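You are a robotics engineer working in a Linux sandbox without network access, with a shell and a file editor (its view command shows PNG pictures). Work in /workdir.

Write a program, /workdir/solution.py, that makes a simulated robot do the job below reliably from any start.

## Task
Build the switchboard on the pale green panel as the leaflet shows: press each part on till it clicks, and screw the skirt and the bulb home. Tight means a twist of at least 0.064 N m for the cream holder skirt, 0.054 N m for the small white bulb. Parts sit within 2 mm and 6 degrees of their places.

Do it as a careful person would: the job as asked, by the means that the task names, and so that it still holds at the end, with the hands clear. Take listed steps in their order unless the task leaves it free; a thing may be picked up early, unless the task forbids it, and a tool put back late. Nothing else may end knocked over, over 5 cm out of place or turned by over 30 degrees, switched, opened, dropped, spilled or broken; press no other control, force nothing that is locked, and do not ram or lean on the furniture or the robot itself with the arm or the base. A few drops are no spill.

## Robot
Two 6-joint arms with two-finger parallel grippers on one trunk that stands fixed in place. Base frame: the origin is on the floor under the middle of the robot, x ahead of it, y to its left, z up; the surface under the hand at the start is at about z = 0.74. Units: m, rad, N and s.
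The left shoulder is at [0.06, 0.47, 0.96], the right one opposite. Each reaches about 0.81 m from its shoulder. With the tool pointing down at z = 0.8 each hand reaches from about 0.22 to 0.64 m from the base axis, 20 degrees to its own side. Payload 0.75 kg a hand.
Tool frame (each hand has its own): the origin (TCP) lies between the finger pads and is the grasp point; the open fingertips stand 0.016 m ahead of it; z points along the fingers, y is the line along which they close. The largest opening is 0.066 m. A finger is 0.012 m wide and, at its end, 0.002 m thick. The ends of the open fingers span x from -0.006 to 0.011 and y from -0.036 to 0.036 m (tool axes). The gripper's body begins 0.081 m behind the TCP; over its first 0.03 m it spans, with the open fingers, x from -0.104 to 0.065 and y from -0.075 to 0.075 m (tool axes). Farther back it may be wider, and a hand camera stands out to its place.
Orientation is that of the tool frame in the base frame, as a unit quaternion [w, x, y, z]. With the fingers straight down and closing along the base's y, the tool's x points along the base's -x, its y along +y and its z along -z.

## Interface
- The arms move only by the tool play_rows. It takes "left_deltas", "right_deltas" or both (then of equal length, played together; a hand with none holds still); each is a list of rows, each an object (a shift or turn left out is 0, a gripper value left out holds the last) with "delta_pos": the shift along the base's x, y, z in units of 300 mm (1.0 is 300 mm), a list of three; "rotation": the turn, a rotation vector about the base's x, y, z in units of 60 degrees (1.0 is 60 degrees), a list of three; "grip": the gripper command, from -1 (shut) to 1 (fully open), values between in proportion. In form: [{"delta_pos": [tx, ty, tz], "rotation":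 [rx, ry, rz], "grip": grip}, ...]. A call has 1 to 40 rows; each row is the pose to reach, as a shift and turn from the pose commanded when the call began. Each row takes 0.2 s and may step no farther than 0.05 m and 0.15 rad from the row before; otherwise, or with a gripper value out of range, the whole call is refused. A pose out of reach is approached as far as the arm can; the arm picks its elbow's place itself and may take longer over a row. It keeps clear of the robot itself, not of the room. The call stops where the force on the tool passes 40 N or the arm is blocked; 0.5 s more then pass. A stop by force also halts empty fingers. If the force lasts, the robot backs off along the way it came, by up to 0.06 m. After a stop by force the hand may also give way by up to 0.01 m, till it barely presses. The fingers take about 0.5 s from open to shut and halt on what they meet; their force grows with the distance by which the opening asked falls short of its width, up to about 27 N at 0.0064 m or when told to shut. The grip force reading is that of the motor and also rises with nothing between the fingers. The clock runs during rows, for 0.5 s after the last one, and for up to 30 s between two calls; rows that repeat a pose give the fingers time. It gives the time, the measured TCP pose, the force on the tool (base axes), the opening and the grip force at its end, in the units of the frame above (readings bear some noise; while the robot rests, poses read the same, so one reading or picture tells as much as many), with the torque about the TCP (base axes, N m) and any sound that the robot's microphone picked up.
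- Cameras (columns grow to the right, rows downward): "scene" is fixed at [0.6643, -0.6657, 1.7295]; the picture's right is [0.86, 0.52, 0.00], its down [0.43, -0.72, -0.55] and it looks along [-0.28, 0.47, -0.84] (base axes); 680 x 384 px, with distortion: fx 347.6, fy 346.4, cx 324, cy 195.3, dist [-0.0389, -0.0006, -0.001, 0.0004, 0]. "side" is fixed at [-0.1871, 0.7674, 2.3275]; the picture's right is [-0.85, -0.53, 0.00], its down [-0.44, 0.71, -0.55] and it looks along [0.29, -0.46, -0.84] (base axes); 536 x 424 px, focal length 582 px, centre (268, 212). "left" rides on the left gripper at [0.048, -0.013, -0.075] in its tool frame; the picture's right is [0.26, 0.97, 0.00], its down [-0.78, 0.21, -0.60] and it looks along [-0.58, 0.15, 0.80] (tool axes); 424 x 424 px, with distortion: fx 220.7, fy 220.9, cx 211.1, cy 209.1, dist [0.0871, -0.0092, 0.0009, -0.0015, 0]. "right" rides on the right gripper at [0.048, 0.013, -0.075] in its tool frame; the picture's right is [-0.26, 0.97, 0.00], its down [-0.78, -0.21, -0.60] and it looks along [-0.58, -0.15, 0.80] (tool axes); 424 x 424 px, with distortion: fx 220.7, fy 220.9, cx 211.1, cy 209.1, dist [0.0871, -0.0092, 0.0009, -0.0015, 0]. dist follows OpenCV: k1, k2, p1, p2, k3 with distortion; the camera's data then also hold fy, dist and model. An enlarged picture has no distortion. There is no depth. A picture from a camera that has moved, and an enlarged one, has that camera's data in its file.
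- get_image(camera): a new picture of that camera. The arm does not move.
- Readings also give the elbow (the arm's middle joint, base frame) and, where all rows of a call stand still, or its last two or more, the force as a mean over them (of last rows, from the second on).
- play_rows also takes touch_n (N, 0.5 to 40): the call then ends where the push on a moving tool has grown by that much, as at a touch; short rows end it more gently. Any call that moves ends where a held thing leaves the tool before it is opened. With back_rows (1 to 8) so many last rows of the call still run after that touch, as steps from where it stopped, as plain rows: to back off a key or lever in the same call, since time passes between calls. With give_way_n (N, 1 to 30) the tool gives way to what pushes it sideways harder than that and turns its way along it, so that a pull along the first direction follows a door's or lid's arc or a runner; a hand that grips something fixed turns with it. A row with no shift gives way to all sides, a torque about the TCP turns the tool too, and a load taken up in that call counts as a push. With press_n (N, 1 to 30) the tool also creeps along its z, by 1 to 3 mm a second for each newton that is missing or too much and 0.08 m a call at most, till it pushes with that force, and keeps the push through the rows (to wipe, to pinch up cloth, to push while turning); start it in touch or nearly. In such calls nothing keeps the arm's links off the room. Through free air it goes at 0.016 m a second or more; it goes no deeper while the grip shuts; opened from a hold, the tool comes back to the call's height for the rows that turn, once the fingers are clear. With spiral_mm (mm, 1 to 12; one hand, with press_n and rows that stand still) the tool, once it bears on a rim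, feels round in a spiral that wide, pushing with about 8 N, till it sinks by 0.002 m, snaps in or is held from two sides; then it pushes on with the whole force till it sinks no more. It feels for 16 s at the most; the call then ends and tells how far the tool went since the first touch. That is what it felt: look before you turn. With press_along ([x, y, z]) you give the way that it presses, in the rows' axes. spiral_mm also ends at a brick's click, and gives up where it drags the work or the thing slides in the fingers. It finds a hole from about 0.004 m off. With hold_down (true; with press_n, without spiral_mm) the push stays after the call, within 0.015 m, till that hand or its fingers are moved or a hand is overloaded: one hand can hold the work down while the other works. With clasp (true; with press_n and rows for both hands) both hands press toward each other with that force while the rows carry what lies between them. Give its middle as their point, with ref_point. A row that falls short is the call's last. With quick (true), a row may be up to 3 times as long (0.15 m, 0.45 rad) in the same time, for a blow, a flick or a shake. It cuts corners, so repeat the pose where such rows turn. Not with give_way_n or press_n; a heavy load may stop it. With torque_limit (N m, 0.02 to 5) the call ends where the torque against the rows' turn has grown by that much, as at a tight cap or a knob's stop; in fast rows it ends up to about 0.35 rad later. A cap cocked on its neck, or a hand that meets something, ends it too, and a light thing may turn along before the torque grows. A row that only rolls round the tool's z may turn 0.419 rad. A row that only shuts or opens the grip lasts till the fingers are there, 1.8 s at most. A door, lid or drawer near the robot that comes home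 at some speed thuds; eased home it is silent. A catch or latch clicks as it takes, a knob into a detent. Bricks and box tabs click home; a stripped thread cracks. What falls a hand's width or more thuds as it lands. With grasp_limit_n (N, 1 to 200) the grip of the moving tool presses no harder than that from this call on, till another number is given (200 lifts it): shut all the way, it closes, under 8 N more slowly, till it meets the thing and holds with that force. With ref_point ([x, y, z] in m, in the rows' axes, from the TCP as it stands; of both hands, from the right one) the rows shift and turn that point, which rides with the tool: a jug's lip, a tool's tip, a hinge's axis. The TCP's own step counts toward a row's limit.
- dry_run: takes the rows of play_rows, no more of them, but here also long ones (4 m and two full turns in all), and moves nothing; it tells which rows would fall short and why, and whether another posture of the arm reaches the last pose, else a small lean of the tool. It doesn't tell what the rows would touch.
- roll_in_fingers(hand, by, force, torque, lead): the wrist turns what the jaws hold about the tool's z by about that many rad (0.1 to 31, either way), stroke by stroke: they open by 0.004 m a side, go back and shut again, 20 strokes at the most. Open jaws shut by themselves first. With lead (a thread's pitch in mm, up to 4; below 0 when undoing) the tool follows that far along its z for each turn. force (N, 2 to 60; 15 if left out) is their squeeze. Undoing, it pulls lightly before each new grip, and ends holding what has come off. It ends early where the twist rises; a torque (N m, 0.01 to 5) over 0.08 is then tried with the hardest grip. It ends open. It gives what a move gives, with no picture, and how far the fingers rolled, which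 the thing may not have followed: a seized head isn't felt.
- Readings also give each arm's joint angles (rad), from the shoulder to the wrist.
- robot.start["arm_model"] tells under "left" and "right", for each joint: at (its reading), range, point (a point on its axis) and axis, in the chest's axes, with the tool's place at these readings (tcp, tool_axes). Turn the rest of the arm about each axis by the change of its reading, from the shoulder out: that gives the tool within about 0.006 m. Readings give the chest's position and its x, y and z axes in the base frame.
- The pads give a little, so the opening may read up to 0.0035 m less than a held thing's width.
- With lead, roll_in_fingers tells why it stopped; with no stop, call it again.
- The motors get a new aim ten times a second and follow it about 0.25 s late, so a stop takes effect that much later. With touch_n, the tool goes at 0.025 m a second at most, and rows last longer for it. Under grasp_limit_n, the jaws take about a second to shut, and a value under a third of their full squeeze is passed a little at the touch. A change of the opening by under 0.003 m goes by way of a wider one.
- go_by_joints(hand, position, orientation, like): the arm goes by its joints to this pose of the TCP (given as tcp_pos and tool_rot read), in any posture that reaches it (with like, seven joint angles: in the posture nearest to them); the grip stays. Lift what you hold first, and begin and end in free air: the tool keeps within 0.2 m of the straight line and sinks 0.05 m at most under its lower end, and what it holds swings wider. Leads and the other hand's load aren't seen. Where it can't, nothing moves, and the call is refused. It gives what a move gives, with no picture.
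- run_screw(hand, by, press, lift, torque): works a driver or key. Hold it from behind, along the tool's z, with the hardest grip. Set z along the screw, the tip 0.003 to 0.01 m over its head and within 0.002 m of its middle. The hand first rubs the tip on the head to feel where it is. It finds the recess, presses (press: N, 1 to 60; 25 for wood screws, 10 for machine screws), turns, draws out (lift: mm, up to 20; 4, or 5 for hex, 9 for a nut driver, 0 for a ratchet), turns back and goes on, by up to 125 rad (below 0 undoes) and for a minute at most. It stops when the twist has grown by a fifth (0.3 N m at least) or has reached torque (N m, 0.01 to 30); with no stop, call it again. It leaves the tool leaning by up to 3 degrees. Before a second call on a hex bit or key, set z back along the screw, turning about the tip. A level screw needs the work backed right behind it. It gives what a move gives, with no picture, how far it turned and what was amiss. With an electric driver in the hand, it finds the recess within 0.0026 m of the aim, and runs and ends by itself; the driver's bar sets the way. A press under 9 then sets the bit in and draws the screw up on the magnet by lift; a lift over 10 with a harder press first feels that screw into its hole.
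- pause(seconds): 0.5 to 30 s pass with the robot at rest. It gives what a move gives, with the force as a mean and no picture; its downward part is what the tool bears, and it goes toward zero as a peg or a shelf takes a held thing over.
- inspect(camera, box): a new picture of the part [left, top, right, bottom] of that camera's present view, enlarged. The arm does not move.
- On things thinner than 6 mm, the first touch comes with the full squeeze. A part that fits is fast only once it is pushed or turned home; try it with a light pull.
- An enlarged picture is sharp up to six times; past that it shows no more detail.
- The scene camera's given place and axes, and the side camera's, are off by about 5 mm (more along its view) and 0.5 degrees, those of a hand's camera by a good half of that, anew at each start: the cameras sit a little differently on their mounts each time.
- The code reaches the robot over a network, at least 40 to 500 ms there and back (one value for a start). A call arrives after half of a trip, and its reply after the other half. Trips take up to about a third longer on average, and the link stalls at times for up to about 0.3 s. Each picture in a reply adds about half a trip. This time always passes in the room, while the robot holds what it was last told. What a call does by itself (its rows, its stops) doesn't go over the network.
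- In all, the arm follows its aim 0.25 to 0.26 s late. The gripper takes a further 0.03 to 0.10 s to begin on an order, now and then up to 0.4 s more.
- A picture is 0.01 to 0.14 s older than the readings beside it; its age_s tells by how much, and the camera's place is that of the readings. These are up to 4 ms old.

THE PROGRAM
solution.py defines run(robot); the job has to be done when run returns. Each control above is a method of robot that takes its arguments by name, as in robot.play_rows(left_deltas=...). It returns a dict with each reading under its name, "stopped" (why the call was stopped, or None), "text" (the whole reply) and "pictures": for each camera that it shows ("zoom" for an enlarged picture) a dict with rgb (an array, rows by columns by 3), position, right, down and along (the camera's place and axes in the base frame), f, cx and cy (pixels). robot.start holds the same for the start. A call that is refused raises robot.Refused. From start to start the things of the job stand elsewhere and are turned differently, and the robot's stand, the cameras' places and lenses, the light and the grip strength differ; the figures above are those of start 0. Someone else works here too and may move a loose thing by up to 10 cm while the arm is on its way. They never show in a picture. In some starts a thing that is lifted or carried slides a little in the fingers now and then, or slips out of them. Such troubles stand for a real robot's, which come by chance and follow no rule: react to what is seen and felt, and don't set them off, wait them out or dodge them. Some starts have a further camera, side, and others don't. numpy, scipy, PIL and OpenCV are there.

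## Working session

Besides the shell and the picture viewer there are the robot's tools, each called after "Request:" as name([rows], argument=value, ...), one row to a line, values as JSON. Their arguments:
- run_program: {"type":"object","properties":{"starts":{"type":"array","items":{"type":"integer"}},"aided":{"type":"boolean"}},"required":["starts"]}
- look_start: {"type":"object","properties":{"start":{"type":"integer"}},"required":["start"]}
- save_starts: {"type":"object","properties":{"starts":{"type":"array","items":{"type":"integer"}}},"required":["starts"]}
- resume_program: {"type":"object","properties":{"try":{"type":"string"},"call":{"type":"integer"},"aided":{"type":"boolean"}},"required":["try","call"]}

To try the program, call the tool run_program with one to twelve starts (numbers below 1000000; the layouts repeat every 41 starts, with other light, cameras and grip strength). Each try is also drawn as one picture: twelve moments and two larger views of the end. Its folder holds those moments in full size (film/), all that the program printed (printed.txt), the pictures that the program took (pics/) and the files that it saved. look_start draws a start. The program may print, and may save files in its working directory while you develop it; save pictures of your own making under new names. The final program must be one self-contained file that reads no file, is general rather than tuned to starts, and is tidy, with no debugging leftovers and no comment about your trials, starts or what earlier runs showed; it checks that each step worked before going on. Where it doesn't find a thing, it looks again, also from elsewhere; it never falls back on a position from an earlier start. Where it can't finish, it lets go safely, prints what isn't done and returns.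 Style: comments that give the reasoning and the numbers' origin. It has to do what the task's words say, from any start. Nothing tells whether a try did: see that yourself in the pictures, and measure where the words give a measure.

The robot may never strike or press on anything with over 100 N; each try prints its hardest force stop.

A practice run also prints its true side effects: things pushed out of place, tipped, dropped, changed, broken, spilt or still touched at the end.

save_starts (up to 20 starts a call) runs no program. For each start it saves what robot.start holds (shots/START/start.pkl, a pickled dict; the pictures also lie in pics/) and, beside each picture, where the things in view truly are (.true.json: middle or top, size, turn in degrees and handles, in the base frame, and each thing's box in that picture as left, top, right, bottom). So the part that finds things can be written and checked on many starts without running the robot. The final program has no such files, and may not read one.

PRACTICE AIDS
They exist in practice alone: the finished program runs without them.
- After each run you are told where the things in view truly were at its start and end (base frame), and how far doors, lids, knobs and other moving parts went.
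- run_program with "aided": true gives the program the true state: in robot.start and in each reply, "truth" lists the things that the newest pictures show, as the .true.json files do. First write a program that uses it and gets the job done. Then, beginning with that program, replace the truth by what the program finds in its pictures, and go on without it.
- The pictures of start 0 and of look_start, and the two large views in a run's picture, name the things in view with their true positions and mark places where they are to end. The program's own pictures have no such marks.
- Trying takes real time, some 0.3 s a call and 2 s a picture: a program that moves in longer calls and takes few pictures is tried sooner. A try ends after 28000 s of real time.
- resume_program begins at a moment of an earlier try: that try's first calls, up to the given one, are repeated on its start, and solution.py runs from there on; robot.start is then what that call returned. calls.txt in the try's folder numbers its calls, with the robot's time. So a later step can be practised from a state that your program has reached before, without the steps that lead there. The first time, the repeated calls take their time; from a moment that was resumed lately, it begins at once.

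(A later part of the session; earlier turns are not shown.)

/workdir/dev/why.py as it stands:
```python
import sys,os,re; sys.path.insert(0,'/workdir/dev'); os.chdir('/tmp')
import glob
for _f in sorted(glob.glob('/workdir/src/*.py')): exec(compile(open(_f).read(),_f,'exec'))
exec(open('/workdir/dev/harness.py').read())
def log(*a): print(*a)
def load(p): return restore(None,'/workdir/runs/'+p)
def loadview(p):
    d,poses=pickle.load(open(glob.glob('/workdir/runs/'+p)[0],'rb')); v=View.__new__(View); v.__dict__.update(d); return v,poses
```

```bash
cd /workdir && cat src/i_sight.py src/j_hands.py
```

```text
# ---------------------------------------------------------------------------------------------
# Seeing from close by
# ---------------------------------------------------------------------------------------------

class Hold:
    """A thing in a hand. `grasp` is the tool's pose in the thing's frame."""

    def __init__(self, arm, thing, grasp, width):
        self.arm, self.thing, self.grasp, self.width = arm, thing, grasp, width
        self.share, self.failures = 0.0, 0

    @property
    def pose(self):
        return self.arm.pose @ inverse(self.grasp)

    @property
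    def spots(self):
        """Points on the thing, in the tool frame."""
        return carry(inverse(self.grasp), self.thing.kind.shape.spots)

    @property
    def foot(self):
        """The middle of the thing's bottom, in the tool frame."""
        return inverse(self.grasp)[:3, 3]

    def height(self, seat):
        return (self.pose - seat)[2, 3]

    @property
    def filled(self):
        """Whether the fingers are shut on anything; the thinnest part is 12 mm thick."""
        return self.arm.grip == -1 and self.arm.width > 5 * MM

    @property
    def firm(self):
        """Whether they hold it as planned. The pads give, so the opening reads up to 3.5 mm less."""
        return self.filled and self.width - 5 * MM < self.arm.width < self.width + 2.5 * MM


def rim(kind, at):
    """A seat's rim, which leaves its part 0.2 mm of play, and the dot in its middle."""
    half = kind.blocks[0, :1 if kind.shape.rounded else 2] / MM
    return [sweep(["green", (*half + 2.4, 0), (*half + 2.4, 4.2), (*half + 2.2, 4.2), (*half + 0.2, 2),
                   (*half + 0.2, 0)], at), plate("black", *at, 0, 4)]


def best_fit(shape, starts, view, doubt, screens, blurs):
    """The best of the fits from several starting poses, of which the first is the expected one."""
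    view.doubt, fits = 0.05 * MM, []
    for start in starts:
        pose, share = fit(shape, start, [view], doubt, [screens], blurs, starts[0])
        fits.append((shifted(pose, view.shift), share))
    return max(fits, key=lambda entry: entry[1])


def around(pose, reach):
    """The pose, and four more that are shifted from it along the diagonals."""
    return shifted(pose, np.r_[[[0, 0, 0]], square(0, reach, reach)])


class Sight(Eyes):
    """Measures parts and seats with the camera of the hand that works on them."""

    def see_lying(self, arm, thing, pose):
        """The pose of a thing under the hand, as this hand's camera has it from here."""
        shape = thing.kind.shape
        view = arm.look(carry(pose, shape.corners), 1.2 + 15 * MM / shape.radius)
        seen, share = best_fit(shape, around(pose, 3 * MM), view, lying_doubt(4, 1.5, 1.5, 4),
                               np.vstack([view.screens, self.room.screens()]), (2.5, 2, 1.5, 1, 0.7, 0.5, 0.35))
        show('lying', view, [(shape, seen)], 'share %.2f' % share, (seen - pose)[:3, 3] * 1e3)  #DEV
        if share < 0.3:
            raise Trouble(f"the {thing.name} is not where it was")
        return seen

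    def see_held(self, hold, view=None):
        """Bring the grasp up to date from the hand's camera."""
        shape = hold.thing.kind.shape
        view = view or hold.arm.look(carry(hold.pose, shape.corners), 1.2 + 8 * MM / shape.radius)

        def search(shifts, turns, spread):
            """Fit from each shift (mm) with each turn (degrees) of the part about the pinch."""
            axes = np.kron(np.eye(2), view.tool[:3, :3]) * spread * np.repeat([MM, DEG], 3)
            moves = frame(turn(np.array(turns) * DEG)[:, None], PINCH + np.array(shifts) * MM).reshape(-1, 4, 4)
            starts = view.tool @ moves @ frame(position=-PINCH) @ inverse(hold.grasp)
            return best_fit(shape, starts, view, axes @ axes.T, view.screens, (2, 1.5, 1, 0.7, 0.5, 0.35, 0.25))

        # Between the fingers a part slides along their faces and swivels about their line.
        seen, share = search(np.r_[[[0, 0, 0]], np.diag([3, 2, 3]), -np.diag([3, 2, 3])], [(0, 0, 0)],
                             (2.5, 1, 2.5, 2, 6, 2))
        if share < max(0.45, 0.8 * hold.share):
            swivels = (0, -14, 14, -28, 28)
            if hold.thing.name == "bulb":
                # A globe can turn every way.
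                far = search([(0, 0, 0)], list(itertools.product(swivels[:3], swivels, swivels[:3])),
                             (5, 3, 5, 15, 20, 15))
            else:
                far = search(list(itertools.product((0, -4, 4, -8, 8), (0,), (0, -4, 4, 8))),
                             [(0, swivel, 0) for swivel in swivels], (7, 1, 7, 2, 20, 2))
            log('    wide %.2f -> %.2f' % (share, far[1]))  #DEV
            if far[1] > share + 0.08:
                seen, share = far
        show('held', view, [(shape, seen)], 'share %.2f w %.1f' % (share, hold.arm.width * 1e3), change(inverse(hold.grasp), inverse(view.tool) @ seen, shape))  #DEV
        if share < 0.3:
            raise Trouble(f"the {hold.thing.name} is not in the fingers as it should be")
        hold.grasp, hold.share = inverse(seen) @ view.tool, share

    def panel_shape(self, point, reach, without=None):
        """The rims, dots and seated parts round a point, in the panel's frame."""
        to_panel, sweeps = inverse(self.room.panel), []
        local = carry(to_panel, point[None])[0]
        for name, seat, height, *_ in STEPS:
            if height == 0 and np.linalg.norm(np.array(SEATS[seat]) * MM - local[:2]) < reach:
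                sweeps += rim(self.kinds[name], SEATS[seat])
        for thing in self.room.things:
            place = (to_panel @ thing.pose)[:3, 3]
            if thing.seated and thing is not without and np.linalg.norm((place - local)[:2]) < reach:
                sweeps += [(faces + place, *rest) for faces, *rest in thing.kind.shape.sweeps]
        return Shape(*sweeps)

    def see_panel(self, view, point, thing, pose):
        """The motion from where the panel is thought to be to where this view has it.

        The thing at the given pose hides some of it.
        """
        panel, shape = self.room.panel, self.panel_shape(point, 85 * MM, thing)
        screens = np.vstack([view.screens, carry_faces(pose, thing.kind.shape.faces)])
        seen, share = best_fit(shape, around(panel, 1.8 * MM), view, lying_doubt(3, 1.5, 0.7, 1), screens,
                               (2, 1.4, 1, 0.7, 0.5, 0.35))
        motion = seen @ inverse(panel)
        show('panel', view, [(shape, seen)], 'share %.2f' % share, (carry(motion, point[None])[0] - point) * 1e3, turn_vector(motion[:3, :3]) / DEG, screens=screens)  #DEV
        if share < 0.3:
            raise Trouble("the seat is not to be made out")
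        return motion

    def see_both(self, hold, seat):
        """The grasp and the seat from one picture, so that the arm's own errors drop out."""
        shape, point = hold.thing.kind.shape, seat[:3, 3]
        rims = square(point, *[shape.radius + 15 * MM] * 2)
        view = hold.arm.look(np.vstack([carry(hold.pose, shape.corners), rims]), 1.1)
        self.see_held(hold, view)
        return self.see_panel(view, point, hold.thing, view.tool @ inverse(hold.grasp)) @ seat

    def see_seated(self, arm, thing, seat):
        """The seat as this hand has it from here, and the thing's pose counted from that."""
        shape, point = thing.kind.shape, seat[:3, 3]
        rims = square(np.r_[point[:2], PANEL_Z], *[shape.radius + 15 * MM] * 2)
        view = arm.look(np.vstack([carry(thing.pose, shape.corners), rims]), 1.1)
        motion = self.see_panel(view, point, thing, thing.pose)
        starts = shifted(motion @ thing.pose, np.array([0, -3, 3, 6])[:, None] * MM * UP)
        screens = np.vstack([view.screens, carry_faces(motion, self.room.screens(thing))])
        seen, share = best_fit(shape, starts, view, lying_doubt(0.7, 4, 3, 2), screens, (2, 1.4, 1, 0.7, 0.5, 0.35))
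        show('seated', view, [(shape, seen)], 'share %.2f' % share, (inverse(motion @ seat) @ seen)[:3, 3] * 1e3, turn_vector((inverse(motion @ seat) @ seen)[:3, :3]) / DEG, screens=screens)  #DEV
        # What has clicked may be hidden by now, but can't be far from its place.
        if thing.clicked and (share < 0.45 or self.room.is_covered(thing)):
            seen = motion @ thing.pose
        elif share < 0.25:
            raise Missing(thing)
        return motion @ seat, inverse(motion @ seat) @ seen

    def find_panel_again(self):
        """Measure the whole panel anew, in case the board has been pushed."""
        panel, middle = self.room.panel, carry(self.room.panel, DOTS).mean(0)
        view = self.view_of(self.nearest_arm(middle), middle, 0.14, (0.26, 0.32))
        if view:
            shape = self.panel_shape(middle, 0.3)
            starts = np.r_[around(panel, 4 * MM), around(panel, 9 * MM)[1:]]
            seen, share = best_fit(shape, starts, view, lying_doubt(10, 0.5, 0.1, 3), view.screens,
                                   (4, 3, 2, 1.4, 1, 0.7, 0.5))
            show('again', view, [(shape, seen)], 'share %.2f' % share, (seen - panel)[:3, 3] * 1e3)  #DEV
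            if share > 0.35:
                self.room.move_panel(seen @ inverse(panel), middle)
# ---------------------------------------------------------------------------------------------
# Handling the parts
# ---------------------------------------------------------------------------------------------

# The grip force that lifts any limit on it.
HARDEST = 200
# A close-fitting cap that clicks while it is gripped is jerked into line, and that levers the
# part beneath it out of its catch. So these are let go once they are on, and then pressed.
CAPS = ("knob", "lens", "cover")
# After so many failures with one grasp, a part is put down and looked at afresh.
PATIENCE = 3


class Hands(Sight):
    """Takes parts, sets them down and presses them on."""

    hold = None
    # How many catches should be holding by now.
    due = 0

    @property
    def loose_catches(self):
        return self.due - sum(arm.snaps - arm.pops for arm in self.arms)

    def hover_over(self, arm, tool, way, least, points, solids):
        """The lowest pose along a way from the tool's that leaves room to arrive from aside."""
        poses = shifted(tool, (least + np.array([0, 12, 25, 40, 55, 70]) * MM)[:, None] * way)
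        room = clearance(poses, points, solids, 12 * MM) - (arm.room(arm.joints_for(poses)) < 0)
        return poses[room.argmax()]

    def come_over(self, arm, tool, opening):
        hover = self.hover_over(arm, tool, way_out(tool), 30 * MM, hand_at(opening), self.room.solids(arm))
        self.travel(arm, arm.joints_for(hover), opening)

    def come_down(self, arm, tool):
        arm.move(shifted(tool, 18 * MM * way_out(tool)), 0.008)
        arm.move(shifted(tool, 3 * MM * way_out(tool)), 0.006)
        left = arm.settle(tool, PINCH, 1 * MM)
        log('  at', (arm.pose - tool)[:3, 3] * 1e3, arm.force)  #DEV
        if left > 4 * MM:
            raise Trouble("the fingers have met something")

    def let_go(self, arm):
        """Open the fingers as wide as the neighbours allow, and rise clear."""
        if arm.grip == -1:
            solids = self.room.solids(arm, self.hold and self.hold.thing)
            openings = np.minimum(arm.width + np.array([13, 11, 9, 7]) * MM, FULL_OPENING)
            room = [clearance(arm.pose, fingers_at(opening), solids, 2 * MM)[0] for opening in openings]
            arm.open_to(openings[np.argmax(np.round(room, 4))], grasp_limit_n=HARDEST)
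        self.hold = None
        arm.move(self.hover_over(arm, arm.pose, way_out(arm.pose), 30 * MM, hand_at(arm.width),
                                 self.room.solids(arm)), 0.008)

    def take(self, thing, taking):
        arm = taking.arm
        self.come_over(arm, taking.pose @ taking.grasp, taking.opening)
        thing.pose = self.see_lying(arm, thing, taking.pose)
        self.come_down(arm, thing.pose @ taking.grasp)
        arm.open_to(0)
        grasp = squared(inverse(thing.pose) @ arm.pose, thing.kind.shape, taking.width, arm.width)
        self.hold = hold = Hold(arm, thing, grasp, taking.width)
        log('  shut %.1f' % (arm.width * 1e3))  #DEV
        # A rough grasp may jam askew. That is good enough to move the part, but not to seat it.
        hold.failures = PATIENCE * taking.rough
        if hold.firm or taking.rough and hold.filled:
            arm.move(shifted(arm.pose, 25 * MM * UP), 0.01)
        else:
            arm.open_to(taking.opening)
        if not hold.filled:
            raise Trouble(f"the {thing.name} is not in the fingers")
        self.see_held(hold)

    def bring(self, hold, goal, height):
        """Carry the thing to at least this height over its goal."""
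        arm = hold.arm
        hover = self.hover_over(arm, goal @ hold.grasp, UP, height, np.vstack([hand_at(arm.width), hold.spots]),
                                self.room.solids(arm, hold.thing))
        self.travel(arm, arm.joints_for(hover), hold=hold)
        if not hold.filled:
            raise Trouble(f"the {hold.thing.name} has left the fingers")

    def check_grasp(self, hold, goal, planned):
        """A part that has slid on the way may need the hand where it can't be."""
        distance, angle = gap(hold.grasp, planned)
        if distance > 2.5 * MM or angle > 4 * DEG:
            cost = rate_poses(hold.arm, (goal @ hold.grasp)[None], np.array([hold.width + LEAVING_GAP]),
                              self.room.solids(hold.arm, hold.thing))
            if not np.isfinite(cost[0]):
                raise Trouble(f"the {hold.thing.name} has slid in the fingers")

    def set_down(self, hold, place):
        arm, planned = hold.arm, hold.grasp
        self.bring(hold, place, 20 * MM)
        # A part that can't be made out in the fingers is put down as it was last seen.
        if hold.failures <= PATIENCE:
            self.see_held(hold)
            self.check_grasp(hold, place, planned)
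        tool = place @ hold.grasp
        arm.move(shifted(tool, 6 * MM * UP), 0.008)
        # Aiming 1.5 mm too low makes sure of the touch, at a force of about a newton.
        arm.move(shifted(tool, -1.5 * MM * UP), 0.003, free=False)
        log('  down', (arm.pose - tool)[:3, 3] * 1e3, arm.force)  #DEV
        hold.thing.pose = place
        self.let_go(arm)

    def line_up(self, hold, seat, depth):
        """Bring the thing to 3 mm above the seat's mouth; gives the seat as it is seen there."""
        arm, planned = hold.arm, hold.grasp
        self.bring(hold, seat, depth + 18 * MM)
        seen = self.see_both(hold, seat)
        for height in (9 * MM, 6 * MM, 6 * MM):
            self.check_grasp(hold, seat, planned)
            before = seen @ hold.grasp
            arm.move(shifted(before, (depth + height) * UP), 0.006)
            state(arm, hold.grasp, seen, 'near')  #DEV
            seen = self.see_both(hold, seat)
            if gap(before, seen @ hold.grasp)[0] < 1.5 * MM:
                break
        # Half of what was seen is put down to the arm's errors, half to the board having slid.
        self.room.move_panel(seen @ inverse(seat), seat[:3, 3], 0.5)
        if hold.failures:
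            # The same pictures would lead to the same miss, so a further try goes a little aside.
            seen = shifted(seen, spin(2, self.rng.uniform(0, 2 * np.pi)) @ [0.8 * MM, 0, 0])
        for height in (5.5 * MM, 3 * MM):
            if hold.height(seen) > depth + height + 1 * MM:
                arm.steer(shifted(seen @ hold.grasp, (depth + height) * UP), hold.foot)
                state(arm, hold.grasp, seen, 'step')  #DEV
        arm.settle(shifted(seen @ hold.grasp, (depth + 3 * MM) * UP), hold.foot)
        state(arm, hold.grasp, seen, 'mouth')  #DEV
        return seen

    def slide_in(self, hold, seat, height):
        """Lower the thing to a height over its seat; tells whether it got there."""
        arm, snaps, misses = hold.arm, hold.arm.snaps, 0
        while hold.height(seat) > height and arm.snaps == snaps:
            if misses > 2:
                return hold.height(seat) < height + 1 * MM
            # A thing that hangs is pressed by a newton more each time.
            before = hold.height(seat)
            down = max(before - 3 * MM, height - 1.2 * MM) - misses * 2 * MM
            arm.steer(shifted(seat @ hold.grasp, down * UP), hold.foot, free=False)
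            state(arm, hold.grasp, seat, 'in%d' % misses)  #DEV
            misses += hold.height(seat) > before - 0.7 * MM
        return True

    def press(self, arm, most):
        """Push straight down, harder and harder up to `most` newtons, till something clicks."""
        give, lag, start, snaps = arm.give(arm.q), arm.lag_after(SINKING), arm.pose, arm.snaps
        for force in range(3, most + 1, 3):
            sunk = -arm.astray(start, PINCH)[2]
            # No catch, with the play of the joints, takes more than 16 mm; a part that tips jams.
            if self.loose_catches <= 0 or arm.snaps > snaps or sunk > 16 * MM or gap(start, arm.pose)[1] > 5 * DEG:
                break
            # The aim follows the hand down but not aside, which keeps the part upright.
            if arm.play([arm.joints_for(shifted(start, -sunk * UP)) - arm.offsets - lag + force * give]):
                break
            log('     F%d' % force, arm.astray(start, PINCH) * 1e3, turn_vector(arm.pose[:3, :3] @ start[:3, :3].T) / DEG, arm.force)  #DEV
            if np.linalg.norm(arm.force) > 37:
                break
        arm.relax(3)

    def press_on(self, hold, seat, step):
        """Slide the part into its seat and, unless it is a cap, press till it clicks."""
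        arm, thing, seat = hold.arm, hold.thing, self.line_up(hold, seat, step.depth)
        snaps = arm.snaps
        try:
            is_in = self.slide_in(hold, seat, step.bearing + 1 * MM * (thing.name in CAPS))
            if thing.name not in CAPS and arm.snaps == snaps:
                # A few newtons take a part down the rim's chamfer, if that is what it hangs on.
                self.press(arm, 18 if is_in else 9)
            state(arm, hold.grasp, seat, 'relaxed')  #DEV
            # A part that is in but has not clicked lines itself up once it is let go.
            thing.seated = is_in or hold.height(seat) < step.bearing
        finally:
            # Once it has clicked it must not be lifted again: the panel would come with it.
            thing.clicked = arm.snaps > snaps
            thing.seated |= thing.clicked
        if not thing.seated:
            raise Trouble(f"the {thing.name} does not go into its seat")

    def push_home(self, thing, most):
        """Press on the top of a part in its seat with the fingertips, all but shut."""
        leans, azimuths = np.mgrid[-52.5:53:7.5, 0:360:15].reshape(2, -1) * DEG
        rotations = spin(2, azimuths) @ spin(1, leans) @ DOWNWARD
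        # The tips' end runs from x = -2 to 7 mm; under a leaning hand its lower corner bears.
        tips = ([2.5, 0, 16] - np.sign(leans)[:, None] * [4.5, 0, 0]) * MM
        touches = frame(rotations, thing.kind.blocks[:, 3].max() * UP - (rotations @ tips[..., None])[..., 0])
        choices = []
        for arm in self.arms:
            tools = thing.pose @ touches
            costs = rate_poses(arm, tools, np.full(len(tools), 1 * MM), self.room.solids(arm, thing))
            costs += 0.7 * np.abs(arm.joints_for(tools) - arm.q).sum(1) + 3 * (arm is not self.active)
            choices.append((costs.min(), arm, costs.argmin()))
        cost, arm, k = min(choices, key=lambda choice: choice[0])
        if not np.isfinite(cost):
            return self.press_again(thing, most)
        # Shut fingers would hide a small part from the camera.
        self.come_over(arm, thing.pose @ touches[k], 35 * MM)
        seat, astray = self.see_seated(arm, thing, thing.pose)
        tool, snaps = shifted(seat @ touches[k], max(astray[2, 3], 0) * UP), arm.snaps
        arm.open_to(1 * MM)
        arm.move(shifted(tool, 9 * MM * UP), 0.008)
        arm.settle(shifted(tool, 4 * MM * UP), tips[k])
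        arm.steer(shifted(tool, -0.5 * MM * UP), tips[k], free=False)
        log('    tips', arm.astray(tool, tips[k]) * 1e3, arm.force)  #DEV
        if arm.snaps == snaps:
            self.press(arm, most)
        thing.clicked |= arm.snaps > snaps
        if thing.name in CAPS:
            # Tips that part to both sides leave without dragging at the cap.
            arm.open_to(2 * thing.kind.blocks[0, 0] + 9 * MM)
        self.let_go(arm)

    def press_again(self, thing, most):
        """Take hold of a part in its seat, gently so as not to jolt it, and press it home.

        A part that has never clicked and won't now stays in the fingers, to be lifted out.
        """
        grasps, choices = Grasps(thing.kind), []
        # The fingertips keep 5 mm above the rim, or they would come to bear on that instead.
        tips = carry(thing.pose @ grasps.poses, FINGER)[..., 2].min(1) - self.room.panel[2, 3]
        grasps.poses = shifted(grasps.poses, np.maximum(9.5 * MM - tips, 0)[:, None] * UP)
        openings = grasps.widths + LEAVING_GAP + 2 * MM
        for arm in self.arms:
            costs, turns = rate_places(arm, thing.kind, thing.pose[None], grasps.poses, openings,
                                       self.room.solids(arm, thing))
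            k = (costs[0] + grasps.costs).argmin()
            choices.append((costs[0, k] + grasps.costs[k] + (arm is not self.active), arm, k,
                            thing.kind.turns[turns[0, k]] @ grasps.poses[k]))
        cost, arm, k, grasp = min(choices, key=lambda choice: choice[0])
        if not np.isfinite(cost):
            log('  no grasp on', thing.name)  #DEV
            return
        self.come_over(arm, thing.pose @ grasp, openings[k])
        seat, astray = self.see_seated(arm, thing, thing.pose)
        self.come_down(arm, shifted(seat @ grasp, max(astray[2, 3], 0) * UP))
        snaps = arm.snaps
        arm.grip_gently(HARDEST)
        self.hold = Hold(arm, thing, grasp, grasps.widths[k])
        if not self.hold.firm:
            raise Missing(thing)
        self.press(arm, most)
        thing.clicked |= arm.snaps > snaps
        if not thing.clicked:
            thing.seated, self.hold.failures = False, PATIENCE
            raise Trouble(f"the {thing.name} does not click")
        self.let_go(arm)
```

```bash
cd /workdir && cat src/h_work.py src/d_table.py
```

```text
# ---------------------------------------------------------------------------------------------
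# Getting about and looking
# ---------------------------------------------------------------------------------------------

# The leaflet's steps. Each has its part and seat, and in mm: how high the part sits above the
# panel, over what depth it slides in, and how far above home its catch or thread begins to bear.
Step = collections.namedtuple("Step", "part seat height depth bearing")
STEPS = [Step(part, seat, *np.array(lengths) * MM) for part, seat, *lengths in (
    ("breaker", "breaker", 0, 4, 2.5), ("white base", "white base", 0, 4, 2.5),
    ("brown base", "brown base", 0, 4, 2.5), ("white carrier", "white base", 8, 11, 9),
    ("brown carrier", "brown base", 8, 11, 9), ("switch", "switch 1", 0, 4, 2.5),
    ("switch", "switch 2", 0, 4, 2.5), ("switch", "switch 3", 0, 4, 2.5),
    ("bush", "bush 1", 0, 4, 2.5), ("bush", "bush 2", 0, 4, 2.5),
    ("regulator", "regulator", 0, 4, 2.5), ("lamp body", "lamp body", 0, 4, 2.5),
    ("knob", "regulator", 24, 10, 5.5), ("lens", "lamp body", 17, 8, 4),
    ("holder", "holder", 0, 4, 2.5), ("outlet base", "outlet base", 0, 4, 2.5),
    ("skirt", "holder", 16, 22, 5.5), ("cover", "outlet base", 13, 7, 4.5),
    ("bulb", "holder", 19, 19, 10.5))]


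def square(middle, half_x, half_y):
    return middle + np.array([(a * half_x, b * half_y, 0) for a in (-1, 1) for b in (-1, 1)])


class Eyes:
    """Moves the hands through free air and keeps the picture of the room up to date."""

    def __init__(self, robot):
        self.robot, self.arms = robot, [Arm(robot, name) for name in ("right", "left")]
        self.kinds, self.rng = part_kinds(), np.random.default_rng(0)
        # The steps still to do, and for a seat how many catches there could not be made to click.
        self.steps, self.doubts, self.active = list(STEPS), {}, None
        # The panel stands about here; this only tells the first look where to go.
        self.room = Room(frame(position=(0.41, 0.08, PANEL_Z)))

    @property
    def wanted(self):
        return [step.part for step in self.steps]

    # ----- getting about

    def parked(self, arm):
        return arm.joints_for(frame(spin(2, 0.3 * arm.side) @ DOWNWARD, (0.3, 0.55 * arm.side, 1.0)))

    def travel(self, arm, goal, opening=None, hold=None, rest=1):
        """Take the arm, and what it holds, to joint angles, with the other arm parked."""
        if self.active not in (arm, None):
            self.travel(self.active, self.parked(self.active), rest=0)
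        self.active = arm
        if not arm.aim_known:
            # Rows count from the robot's aim, so any doubt about it would spoil all later moves.
            with contextlib.suppress(self.robot.Refused):
                arm.jump(arm.aim)
        points = hand_at(max(arm.width, opening or 0))
        if hold:
            points = np.vstack([points, hold.spots[::2]])
        solids = self.room.solids(arm, hold and hold.thing)
        arm.follow(find_way(arm, goal, points, solids), rest, opening)

    def nearest_arm(self, point):
        """The arm whose shoulder is nearer, with 8 cm allowed for the one that is at work."""
        return min(self.arms, key=lambda arm: np.linalg.norm(arm.shoulder - point) - 0.08 * (arm is self.active))

    def view_of(self, arm, target, half, distances, sight=-UP):
        """Look at a square round the target, as nearly along the line of sight as the room allows."""
        q, tools, sights = aimed_poses(arm, target, distances, self.rng, 4000, 70 * DEG)
        order = np.argsort(angle_between(sights, sight) + 0.12 * np.abs(q - arm.q).sum(1))[:200]
        order = order[clearance(tools[order], hand_at(FULL_OPENING), self.room.solids(arm)) > 25 * MM]
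        if not len(order):
            return None
        self.travel(arm, q[order[0]], FULL_OPENING)
        return arm.look(target + half * np.r_[np.eye(3), -np.eye(3)], 1.0)

    # ----- calibrating

    def find_panel(self):
        for y in (0, -0.12, 0.12, -0.06, 0.06, -0.2, 0.2):
            target = np.array([0.44, y, PANEL_Z])
            view = self.view_of(self.nearest_arm(target), target, 0.19, (0.3, 0.36))
            match = view and match_dots(view)
            if match:
                return frame(position=(view.on_level(match[1], PANEL_Z) - DOTS[match[0]]).mean(0))
        raise Trouble("the panel is not to be seen")

    def sight_panel(self, arm, count=12):
        """Look at the panel's dots from postures that differ as much as they can."""
        middle = carry(self.room.panel, DOTS).mean(0)
        q, tools, _ = aimed_poses(arm, middle, (0.21, 0.36), self.rng, 6000)
        # The arm is not calibrated yet and may be 3 cm from where it is thought to be.
        q = q[clearance(tools, HAND_BODY, self.room.solids(arm), 0.04) > 0.035]
        q = q[clearance(arm.pose_at(q), fingers_at(FULL_OPENING), self.room.solids(arm), 0.04) > 0.035]
        chosen = [0]
        while len(chosen) < count:
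            apart = np.linalg.norm((q[:, None] - q[chosen]) * [3, 3, 2, 1.5, 1.5, 0.5], axis=2)
            chosen.append(apart.min(1).argmax())
        for posture in sorted(q[chosen], key=lambda posture: posture[5] * -np.sign(arm.q[5])):
            self.travel(arm, posture, rest=2)
            view = arm.look(square(middle, 0.085, 0.125), 1.0)
            match = match_dots(view)
            if match:
                yield (arm, view, *match)

    def calibrate(self):
        for arm in self.arms:
            arm.jump(self.parked(arm))
        self.room = Room(self.find_panel())
        sightings = []
        for arm in sorted(self.arms, key=lambda arm: arm is not self.active):
            own = list(self.sight_panel(arm))
            if len(own) < 8:
                own += self.sight_panel(arm)
            if len(own) < 6:
                raise Trouble(f"the {arm.name} hand sees too little of the panel")
            sightings += own
        panel, misfit = calibrate(sightings)
        log('cal', len(sightings), panel[:3, 3], turn_vector(panel[:3, :3]) / DEG, misfit * 1e3)  #DEV
        if misfit > 1.5 * MM:
            raise Trouble("the arms could not be calibrated")
        self.room = Room(panel)

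    # ----- finding parts

    def update(self, views, near=None, within=np.inf):
        """Replace the loose things near a point by those that the views show there."""
        room = self.room
        room.things = [t for t in room.things
                       if t.seated or near is not None and np.linalg.norm((t.middle - near)[:2]) > within]
        kinds = {name: self.kinds[name] for name in dict.fromkeys(self.wanted)}
        found = find_things(views, room, kinds, self.rng, near, within + 25 * MM)
        room.things += found
        show_found(self, views, found)  #DEV
        return found

    def survey(self):
        """Look over the whole table on a lattice that differs each time, and then into its gaps."""
        lattice = [(x, y, 0) for k, y in enumerate(np.arange(-0.58, 0.4, 0.16))
                   for x in (-0.09, 0.07, 0.23)[::(-1) ** k]]
        targets = carry(self.room.panel, lattice + self.rng.uniform(-0.02, 0.02, 3) * [1, 1, 0])
        spots = carry(self.room.panel, [(x, y, -0.005) for y in np.arange(-0.62, 0.42, 0.03)
                                        for x in np.arange(-0.14, 0.23 + 0.08 * (abs(y + 0.1) > 0.25), 0.03)])
        spots = spots[self.room.fixtures()["panel"].distance(spots) > 0]
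        targets[:, 2], views = BOARD_Z, []
        for arm in sorted(self.arms, key=lambda arm: arm is not self.active):
            own = targets[targets[:, 1] * arm.side > 0][::-arm.side]
            views += filter(None, [self.view_of(arm, target, 0.14, (0.28, 0.33)) for target in own])
            for spot in spots[spots[:, 1] * arm.side > 0][::arm.side]:
                if not any(view.shows(square(spot, 12 * MM, 12 * MM)) for view in views):
                    views += filter(None, [self.view_of(arm, spot, 0.14, (0.28, 0.33))])
        leaflet = find_leaflet(views, self.room.panel)
        if leaflet is not None:
            self.room.leaflet, self.room.leaflet_doubt = leaflet, np.zeros(3)
        self.update(views)
        self.room.unseen = []

    def look_round(self, point, half, distances, within):
        """Look at a place from above and from aside, and take over what lies there."""
        arm = self.nearest_arm(point)
        aslant = spin(2, self.rng.choice([-1, 1]) * 60 * DEG) @ unit((point - arm.shoulder) * [1, 1, 0])
        views = [self.view_of(arm, point, half, distances, sight) for sight in (-UP, 0.7 * aslant - UP)]
        views = [view for view in views if view]
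        return self.update(views, point, within) if views else []

    def search_near(self, point):
        """A part that is moved, or that falls, stays within about 12 cm of where it was."""
        self.look_round(np.r_[point[:2], BOARD_Z], 0.16, (0.27, 0.33), 0.14)

    def examine(self, thing):
        """Look closely at a thing that has been seen from afar; search near by if it has gone."""
        radius = thing.kind.shape.radius
        found = self.look_round(thing.middle, radius + 25 * MM, (0.14, 0.2), 12 * MM + radius / 2)
        for other in found:
            other.examined = np.linalg.norm(other.middle - thing.middle) < 25 * MM
        self.room.things = [t for t in self.room.things if not (t.examined and t.quality < 0.33)]
        if not any(other.examined for other in found) and thing.quality > 0.3:
            self.search_near(thing.middle)

    def locate(self, name, seat):
        """A loose part of this name, freshly examined."""
        family = next(colours for _, colours in FAMILIES if self.kinds[name].colour in colours)
        for thing in self.room.loose():
            thing.examined = False
        for _ in range(3):
            for _ in range(8):
                loose = self.room.loose()
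                named = [t for t in loose if t.name == name]
                if any(t.examined for t in named):
                    return next(t for t in named if t.examined)
                # Failing the name, it may have been taken for another part of its colour.
                named = named or [t for t in loose if t.kind.colour in family and not t.examined and (
                    t.quality < 0.45 or [u.name for u in loose].count(t.name) > self.wanted.count(t.name))]
                if not named:
                    break
                self.examine(min(named, key=lambda t: np.linalg.norm(t.middle - seat[:3, 3]) - t.quality))
            self.survey()
        raise Trouble(f"the {name} is not to be found")
# ---------------------------------------------------------------------------------------------
# The parts
# ---------------------------------------------------------------------------------------------

def screw(x, y, z, radius):
    return sweep(["brass", (radius, z + 0.3), (0, z + 0.5)], (x, y))


def plate(colour, x, y, z, *half):
    return sweep([colour, (*half, z + 0.1), (*np.zeros(len(half)), z + 0.11)], (x, y))


class Kind:
    """A sort of part.

    `folds` tells how many turns about z leave it the same, `bands` (half length, half width,
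    from z, to z; the best first) where the fingers hold it, `blocks` what takes up room, and
    `tilts` the angles by which it may lie tipped over sideways. All lengths in mm.
    """

    def __init__(self, sweeps, folds, bands, blocks, tilts=(90,)):
        self.shape = Shape(*sweeps)
        self.shape.sample_faces()
        self.colour = sweeps[0][1][1]
        self.turns = frame(spin(2, np.arange(folds) * 2 * np.pi / folds))
        self.bands, self.blocks = np.atleast_2d(bands) * MM, np.array(blocks) * MM
        self.rests = [np.eye(3)] + [spin(0, tilt * DEG) for tilt in tilts]

    def solids(self, pose):
        return [Solid(pose, (-x, -y, low), (x, y, high), self.shape.rounded)
                for x, y, low, high in self.blocks]


def fuse_base(colour):
    return Kind([sweep([colour, (0, 0, 0), (24.9, 11.4, 0), (26.9, 13.4, 2), (26.9, 13.4, 19),
                        (22.9, 9.3, 19), (20.9, 7.3, 17), (20.9, 7.3, 8), (0, 0, 8)]),
                 screw(24.9, 0, 19, 1.8), screw(-24.9, 0, 19, 1.8)],
                2, (26.9, 13.4, 2, 19), [(26.9, 13.4, 0, 19)], (90, 180))


def fuse_carrier(colour):
    return Kind([sweep([colour, (0, 0, 0), (18.6, 5, 0), (20.6, 7, 2), (20.6, 7, 11), (21.9, 11.4, 11.01),
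                        (21.9, 11.4, 24), (19.9, 9.4, 26), (0, 0, 26)])],
                2, (21.9, 11.4, 11, 24), [(20.6, 7, 0, 11), (21.9, 11.4, 11, 26)], (90, 64, 180))


def part_kinds():
    """The parts' shapes, as fitted to close pictures of them. x runs along the long side."""
    sides = (1, -1)
    return {
        "breaker": Kind(
            [sweep(["black", (0, 0, 0), (27.8, 13.8, 0), (29.8, 15.8, 2), (29.8, 15.8, 25.4),
                    (28.3, 14.3, 26.8), (12.9, 12.9, 26.8), (12.9, 12.9, 33), (10.9, 10.9, 35),
                    (3.7, 7.9, 35), "red", (3.7, 7.9, 41.4), (2.7, 6.7, 43), (0, 0, 43)]),
             *(screw(22 * a, 7 * b, 26.8, 2.6) for a in sides for b in sides)],
            2, (29.8, 15.8, 2, 25), [(29.8, 15.8, 0, 27), (13, 13, 27, 43)]),
        "white base": fuse_base("white"), "brown base": fuse_base("brown"),
        "white carrier": fuse_carrier("white"), "brown carrier": fuse_carrier("brown"),
        "switch": Kind(
            [sweep(["cream", (0, 0, 0), (20.2, 10.1, 0), (21.8, 11.9, 1.8), (21.8, 11.9, 17.3),
                    (20.2, 10.1, 19), (12.8, 6.9, 19), "blue", (12.8, 6.9, 22), (10.9, 4.9, 24), (0, 0, 24)])],
            2, (21.8, 11.9, 2, 17), [(21.8, 11.9, 0, 19), (13, 7, 19, 24)]),
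        "bush": Kind(
            [sweep(["black", (0, 0), (5, 0), (7, 1.8), (7, 16), (6, 17), (3.5, 17), (3.5, 3), (0, 3)])],
            24, (6.8, 6.8, 2, 16), [(7, 7, 0, 17)], (90, 180)),
        "regulator": Kind(
            [sweep(["grey", (0, 0, 0), (20.8, 20.8, 0), (22.8, 22.8, 2), (22.8, 22.8, 22.2),
                    (21.6, 21.6, 23.6), (0, 0, 23.6)]),
             sweep(["steel", (3, 23.6), (3, 32), (1, 34), (0, 34)])],
            4, (22.8, 22.8, 2, 22), [(22.8, 22.8, 0, 24), (3, 3, 24, 34)]),
        "lamp body": Kind(
            [sweep(["black", (0, 0), (7, 0), (8.8, 1.8), (8.8, 17), (5.6, 17),
                    "steel", (5.6, 23), (3.8, 25), (0, 25)])],
            24, (8.9, 8.9, 2, 16.5), [(8.9, 8.9, 0, 17), (5.6, 5.6, 17, 25)]),
        "knob": Kind(
            [sweep(["black", (0, 10), (3.2, 10), (3.2, 2), (5.2, 0), (12.3, 0), (12.3, 13.7), (10.5, 16.2),
                    (7.5, 16.2), "steel", (0, 16.2)])],
            24, (12.3, 12.3, 0, 14), [(12.3, 12.3, 0, 16)], (90, 180)),
        "lens": Kind(
            [sweep(["red", (0, 8), (5.8, 8), (5.8, 2), (7.8, 0), (8.85, 0), (8.85, 12.7), (8.2, 14.4),
                    (6.5, 15.8), (3.5, 16.7), (0, 17)])],
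            24, (9, 9, 0, 13), [(9, 9, 0, 17)], (90, 120, 180)),
        "holder": Kind(
            [sweep(["white", (0, 0), (25, 0), (27, 2), (27, 14), (13.8, 14), "brass", (15.7, 16), (15.7, 38.2),
                    (15.4, 38.2), (13.6, 36.1), (13.6, 16), "black", (4, 16), "brass", (0, 16)])],
            24, [(15.7, 15.7, 18, 36), (27, 27, 5, 14)],
            [(27, 27, 0, 14), (15.7, 15.7, 14, 38.2)], (113, 180)),
        "outlet base": Kind(
            [sweep(["black", (0, 0, 0), (19.9, 19.9, 0), (21.8, 21.8, 1.9), (21.8, 21.8, 13),
                    (17.8, 17.8, 13), (17.8, 17.8, 18), (15.8, 15.8, 20), (0, 0, 20)]),
             *(plate("brass", 0, 9 * s, 20, 5, 3) for s in sides),
             *(screw(11 * s, 0, 20, 2.5) for s in sides)],
            2, (21.8, 21.8, 2, 13), [(21.8, 21.8, 0, 13), (17.8, 17.8, 13, 20)], (90, 180)),
        "skirt": Kind(
            [sweep(["cream", (18.5, 0), (22.8, 0), (20.9, 24.1), (20, 25), (16.5, 25), (16.5, 2), (18.5, 0)])],
            24, (22, 22, 5, 20), [(22.4, 22.4, 0, 25)], (94, 180)),
        "cover": Kind(
            [sweep(["white", (0, 0, 7), (18, 18, 7), (18, 18, 2), (20, 20, 0), (21.9, 21.9, 0),
                    (21.9, 21.9, 10.4), (20.4, 20.4, 12), (0, 0, 12)]),
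             *(plate("black", 0, 6.4 * s, 12, 4, 1) for s in sides),
             *(plate("black", 0, 9.4 * s, 12, 2.6) for s in sides)],
            2, (21.9, 21.9, 0, 10.5), [(21.9, 21.9, 0, 12)], (90, 180)),
        "bulb": Kind(
            [sweep(["steel", (0, 0), (10, 0), (12.8, 2.1), (12.8, 20.6), "white", (14.7, 27.3), (20.1, 41.3),
                    (22.1, 47.9), (22.4, 54.9), (20.2, 62.1), (15.4, 68.5), (8.6, 72.8), (0, 74.6)])],
            24, (22.5, 22.5, 46, 54.5), [(13, 13, 0, 26), (18, 18, 26, 36), (22.5, 22.5, 36, 64),
                                         (18, 18, 64, 74.6)], (79,)),
    }
```

```bash
cd /workdir && cat dev/sk.py; python3 dev/sk.py '025_*' 18 | cut -c1-900
```

```text
import sys,re,glob
# one line per run: strokes of a step. usage: sk.py RUNGLOB STEP
for r in sorted(glob.glob('/workdir/runs/'+sys.argv[1])):
    L=open(r+'/log.txt').read(); p=[p for p in L.split('===== ') if p.startswith(sys.argv[2]+' ')]
    if not p: continue
    out=[]; last=None
    for l in p[0].split('\n'):
        if 'heard' in l and 'pop' in l: out.append('G!' if 'grip_gently' in l else 'T!' if re.search(r'stroke \[',l) else '<%s>!'%l.split()[3].split('>')[-2:][0])
        m=re.search(r'strokes (\w+) cost \S+ lean (\d+) angle (\d+)',l)
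        if m and m.groups()!=last: last=m.groups(); out.append('[%s %s %s]'%last)
        m=re.search(r'stroke h (\S+) turned (\d+)',l)
        if m: out.append(m.group(1)+('S%s'%m.group(2) if 'STOP' in l else '')+' ')
    print(r[-7:],''.join(out))
start20 [right 0 120]G!10.6 G!9.3 8.0 6.7 G!5.3 T!4.3 G!2.9 G!1.9S55 1.3S10 0.4S10 
start21 [right 0 120]10.5 9.1 G!8.0 7.0 5.6 T!4.3 3.2 2.0S70 G!1.2 1.4S0 1.1S10 
start22 [right 8 120]T!10.4 G!9.3 8.2 G!6.3 5.8 G!3.9 G!3.5 T!2.3 1.5S5 0.9S15 
start23 <let_go>![left 38 90]10.0 T!8.6 T!8.3 T!7.7 T!6.7 T!6.1 G!5.5 T!4.5 T!3.6 T!2.6 1.3S30 T!0.6 T!1.1 T!1.8 1.6S15 T!0.5 T!1.3 T!1.2 1.4S15 G!0.4 T!1.3 G!1.8 T!1.3 1.4S5 G!0.4 T!1.7 T!1.2 T!1.2 1.3S15 T!0.3 
start24 [right 30 120]G!10.3S75 G!9.5 G!8.2 T!7.0 G!5.8 G!4.7 G!3.5 G!2.8 G!1.2 G!1.4 G!1.2 G!1.1 G!1.3 G!1.4 G!1.2 G!1.3 G!1.1 G!1.3 G!1.1 G!1.2 G!1.2 G!1.0 G!1.2 G!1.0 
start26 [right 8 120]T!9.9 G!9.0 G!8.1 T!6.7 T!5.7 G!4.4 T!3.3 T!2.1 G!1.3 T!1.4S5 G!1.3 G!1.3 1.1S0 G!0.5 1.2S5 G!0.3 G!1.1S90 G!1.2 G!1.3 G!1.4 G!1.4 1.4S0 G!0.6S75 G!1.2S95 G!1.2 G!1.4 G!1.3 
start27 [right 8 120]G!10.3 G!9.1 T!7.8 G!6.8 G!5.7 G!4.4 T!3.2 G!2.1 G!1.4 G!1.4 G!1.4 G!1.4 G!1.3 G!1.3 T!1.3S0 G!1.4 G!1.3 G!1.4 G!1.3 G!1.3 G!1.4 G!1.4 G!1.3 G!1.3 
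start28 [right 8 120]G!10.7 9.5 T!7.4 G!7.2 5.8 T!3.7 3.5 G!1.4 1.8S40 0.7S5 
start29 [right 8 120]G!10.8 T!9.4 T!8.1 G!7.0 G!5.9 G!4.8 T!3.5 G!2.2 1.6S20 G!0.4S75 T!1.7S5 G!1.7 G!1.6 G!1.6 G!1.6 G!1.5 G!1.7 G!1.6 G!1.6 G!1.6 G!1.3 G!1.6 G!1.6 G!1.6 G!1.5 
start30 [right 0 120]T!10.5 T!9.5 T!8.3 T!7.2 T!5.9 T!4.6 T!3.4 T!2.4 1.5S5 1.3S5 
start36 [right 30 90]G!9.8 G!8.8 G!8.1 G!7.1 G!6.1 G!5.5 G!4.4 G!3.5 G!2.8 T!1.8 G!1.2 G!1.1 G!1.0 T!1.0 G!1.0 G!1.1 G!0.9 G!1.1 T!0.8 G!1.0 G!1.0 G!1.1 G!1.1 G!1.1 
```

```bash
cd /workdir && cat dev/harness.py dev/m_job.py; cat dev/gr.py
```

```text
import pickle,time,os,sys,traceback,io
np.set_printoptions(precision=2,suppress=True,linewidth=200)
LOG=open('log.txt','w'); ST=dict(n=0,calls=0,t=0,t0=time.time())
def log(*a): print(*a,file=LOG,flush=True)
def draw(shape,pose,v,im,screens=None):
    ids,m=shape.outline(carry(inverse(pose),v.eye[None])[0]); p=carry(pose,shape.edge_points[ids]); k=~hidden(p,v.eye,v.screens if screens is None else screens)
    for a,w in zip(v.project(p[k])[0],m[k]): cv2.circle(im,tuple(np.round(a.clip(-999,999)*16).astype(int)),12,(255,0,255) if w>.5 else (0,255,255),-1,cv2.LINE_AA,4)
def show(tag,view,items,*words,screens=None):
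    ST['n']+=1; im=view.rgb.copy(); name='%03d_%s'%(ST['n'],tag)
    for s,p in items: draw(s,p,view,im,screens)
    cv2.imwrite('ov_'+name+'.jpg',im[...,::-1],[1,88]); log('   ',name,*words)
    pickle.dump(({k:x for k,x in view.__dict__.items() if k not in('tensor','odds')},[p for _,p in items]),open('v_'+name+'.pkl','wb'))
def show_found(job,views,found):
    words=['%s %.0f q%.2f (%.0f %.0f)'%(f.name,angle_between(f.pose[:3,2],UP)/DEG,f.quality,*f.middle[:2]*1e3) for f in found]
    for k,v in enumerate(views): show('see' if len(views)<3 else 'survey',v,[(f.kind.shape,f.pose) for f in found if v.contains(v.project(f.middle)[0],-30)],*(['; '.join(words)] if k==0 else [])) if k==0 or len(views)<3 else pickle.dump(({k:x for k,x in v.__dict__.items() if k not in('tensor','odds')},[]),open('v_%03d_survey%02d.pkl'%(ST['n'],k),'wb'))
def change(a,b,shape): return '%s %s'%((carry(b,shape.middle[None])-carry(a,shape.middle[None]))[0]*1e3,turn_vector(b[:3,:3]@a[:3,:3].T)/DEG)
def extra(reply):
    return [l[:150] for l in reply['text'].split('\n') if not l.startswith(('left_','right_','chest','time','stops so far')) and 'joints allow' not in l]
def state(arm,grasp,seat,tag):
    d=inverse(seat)@arm.pose@inverse(grasp); log('    ',tag,(seat[:3,:3]@d[:3,3])*1e3,turn_vector(d[:3,:3])/DEG,arm.force,'%.1f'%(arm.width*1e3),extra(arm.reply))
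def where():
    tb=sys.exc_info()[2]; fr=traceback.extract_tb(tb) if tb else traceback.extract_stack()
    return '>'.join(f.name for f in fr if f.filename.endswith('solution.py') and f.name not in('run','persist','<lambda>','do_step','f','where','play','follow','advance'))
class Counted:
    def __init__(s,r): s.r=r; s.start=r.start; s.Refused=r.Refused
    def __getattr__(s,n):
        def f(**k):
            if time.time()-ST['t0']>globals().get('CAP',3300): raise SystemError('dev time cap')
            out=getattr(s.r,n)(**k); ST['calls']+=1; ST['t']=out.get('time',ST['t'])
            if out.get('stopped') or 'heard' in out['text']: log('  !! call',ST['calls'],where(),extra(out))
            return out
        return f
def dump(job,tag):
    for a in job.arms: a.reply={k:x for k,x in a.reply.items() if k!='pictures'}
    b=io.BytesIO(); dd={k:x for k,x in job.__dict__.items() if k not in('kinds','planner','part','hold')}
    def pack(o):
        if isinstance(o,Counted): return ('robot',)
        if isinstance(o,Kind): return ('kind',next(n for n,k in job.kinds.items() if k is o))
        if isinstance(o,(Room,Thing,Solid)): return ('obj',type(o).__name__,{k:pack(x) for k,x in o.__dict__.items()})
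        if isinstance(o,Arm): return ('arm',o.name)
        if isinstance(o,Step): return ('step',STEPS.index(o))
        if isinstance(o,list): return ('list',[pack(x) for x in o])
        return ('raw',o)
    pickle.dump((ST['calls'],{a.name:{k:pack(x) for k,x in a.__dict__.items()} for a in job.arms},{k:pack(x) for k,x in dd.items()}),open('state_%s.pkl'%tag,'wb'))
    log('== state',tag,'call',ST['calls'],'t %.0f real %.0f'%(ST['t'],time.time()-ST['t0']))
def restore(robot,path):
    ST['calls'],arms,dd=pickle.load(open(path,'rb')); job=Job.__new__(Job); job.kinds=part_kinds(); A={n:Arm.__new__(Arm) for n in arms}
    def un(p):
        if p[0]=='robot': return robot
        if p[0]=='kind': return job.kinds[p[1]]
        if p[0]=='step': return STEPS[p[1]]
        if p[0]=='arm': return A[p[1]]
        if p[0]=='list': return [un(x) for x in p[1]]
        if p[0]=='obj': c=globals()[p[1]]; o=c.__new__(c); o.__dict__.update({k:un(x) for k,x in p[2].items()}); return o
        return p[1]
    for n,d in arms.items(): A[n].__dict__.update({k:un(x) for k,x in d.items()})
    job.__dict__.update({k:un(x) for k,x in dd.items()})
    if 'wanted' in dd: job.steps=STEPS[19-len(job.__dict__.pop('wanted')):]; job.doubts={}
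    return job
TRACE=open('trace.txt','w')
def trace(a):
    print(ST['calls'],a.side,int(sys._getframe(2).f_code.co_name=='press'),*np.round(np.r_[a.aim,a.read,a.force,a.torque,a.width,a.squeeze],5),file=TRACE,flush=True)
def run(robot):
    import resource
    robot=Counted(robot); failed=[]
    try:
        if RESUME: job=restore(robot,'/workdir/runs/'+RESUME)
        else:
            job=Job(robot); job.prepare()
        for k in SUB:
            step=STEPS[k]
            if any(STEPS[j].seat==step.seat for j in failed): continue
            dump(job,'%02d'%k); log('=====',k,tuple(step[:2]))
            try: job.do_step(step)
            except Trouble as e:
                log('STEP FAILED',e); failed.append(k); job.due-=job.loose_catches; job.stand_clear()
                if job.hold or len(failed)>2: raise
        dump(job,'end'); job.stand_clear(); print('DONE',failed,job.doubts); log('DONE',failed,job.doubts)
    except Exception as e:
        log(traceback.format_exc()); print('FAILED',failed,repr(e)[:100])
    log('cpu %.0f real %.0f rss %.0f'%(time.process_time(),time.time()-ST['t0'],resource.getrusage(0).ru_maxrss/1e3))
# grips of screw strokes: offset by camera, shift of the readings, pops. usage: gr.py STEP RUN...
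exec(open('/workdir/dev/why.py').read())
step=sys.argv[1]; Z={'18':.051,'16':.0125}[step]
for r in sys.argv[2:]:
    job=load(r+'/state_%s.pkl'%step); T=np.loadtxt('/workdir/runs/%s/trace.txt'%r); L=open('/workdir/runs/%s/log.txt'%r).read()
    p=[p for p in L.split('===== ') if p.startswith(step+' ')][0].split('\n'); c0=int(re.search(r'== state %s call (\d+)'%step,L).group(1))
    pops={int(m.group(1)) for l in p for m in [re.search(r'call (\d+) .*pop',l)] if m}
    T=T[T[:,0]>c0]; W,SQ=T[:,-2],T[:,-1]
    grips=[k for k in range(1,len(T)-2) if W[k-1]>.05 and .038<W[k]<.049 and np.abs(T[k,3:9]-T[k-1,3:9]).max()<1e-6 and np.abs(T[k+1,3:9]-T[k,3:9]).max()<1e-6 and SQ[k+1]<22 and np.abs(T[k+2,3:9]-T[k,3:9]).max()>.02]
    views=[]; 
    for l in p:
        m=re.search(r'(\d+)_seated',l)
        if m: last=m.group(1)
        if ' stroke h' in l: views.append(last)
    held=[]
    for l in p:
        m=re.search(r'(\d+)_held',l)
        if m: v,ps=loadview(r+'/v_%s_held.pkl'%m.group(1)); held.append(carry(inverse(v.tool)@ps[0],[[0,0,Z]])[0,1]*1e3)
    print('##',r,len(grips),len(views),'held y',np.array(held))
    for k,n in list(zip(grips,views))[:int(os.environ.get('N',9))]:
        arm=next(a for a in job.arms if a.side==T[k,1]); P=[arm.pose_at(T[j,9:15]+arm.offsets) for j in (k-1,k,k+1)]
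        v,ps=loadview(r+'/v_%s_seated.pkl'%n); g=carry(ps[0],[[0,0,Z]]); loc=carry(inverse(P[0]),g)[0]*1e3
        d=[(inverse(P[0])@x)[:3,3]*1e3 for x in P[1:]]; rad=unit((P[0][:3,3]-arm.shoulder)*[1,1,0])
        print('  %s far %2.0f rad %.2f off'%(n,np.linalg.norm(v.tool[:3,3]-P[0][:3,3])*1e3,abs(rad@P[0][:3,1])),loc[:2],'shift y %.2f %.2f'%(d[0][1],d[1][1]),'w %.1f %.1f sq %.1f %.1f'%(W[k]*1e3,W[k+1]*1e3,SQ[k],SQ[k+1]),['G6','G10','T'][[int(T[k+j,0]) in pops for j in range(3)].index(True)] if any(int(T[k+j,0]) in pops for j in range(3)) else '')
```

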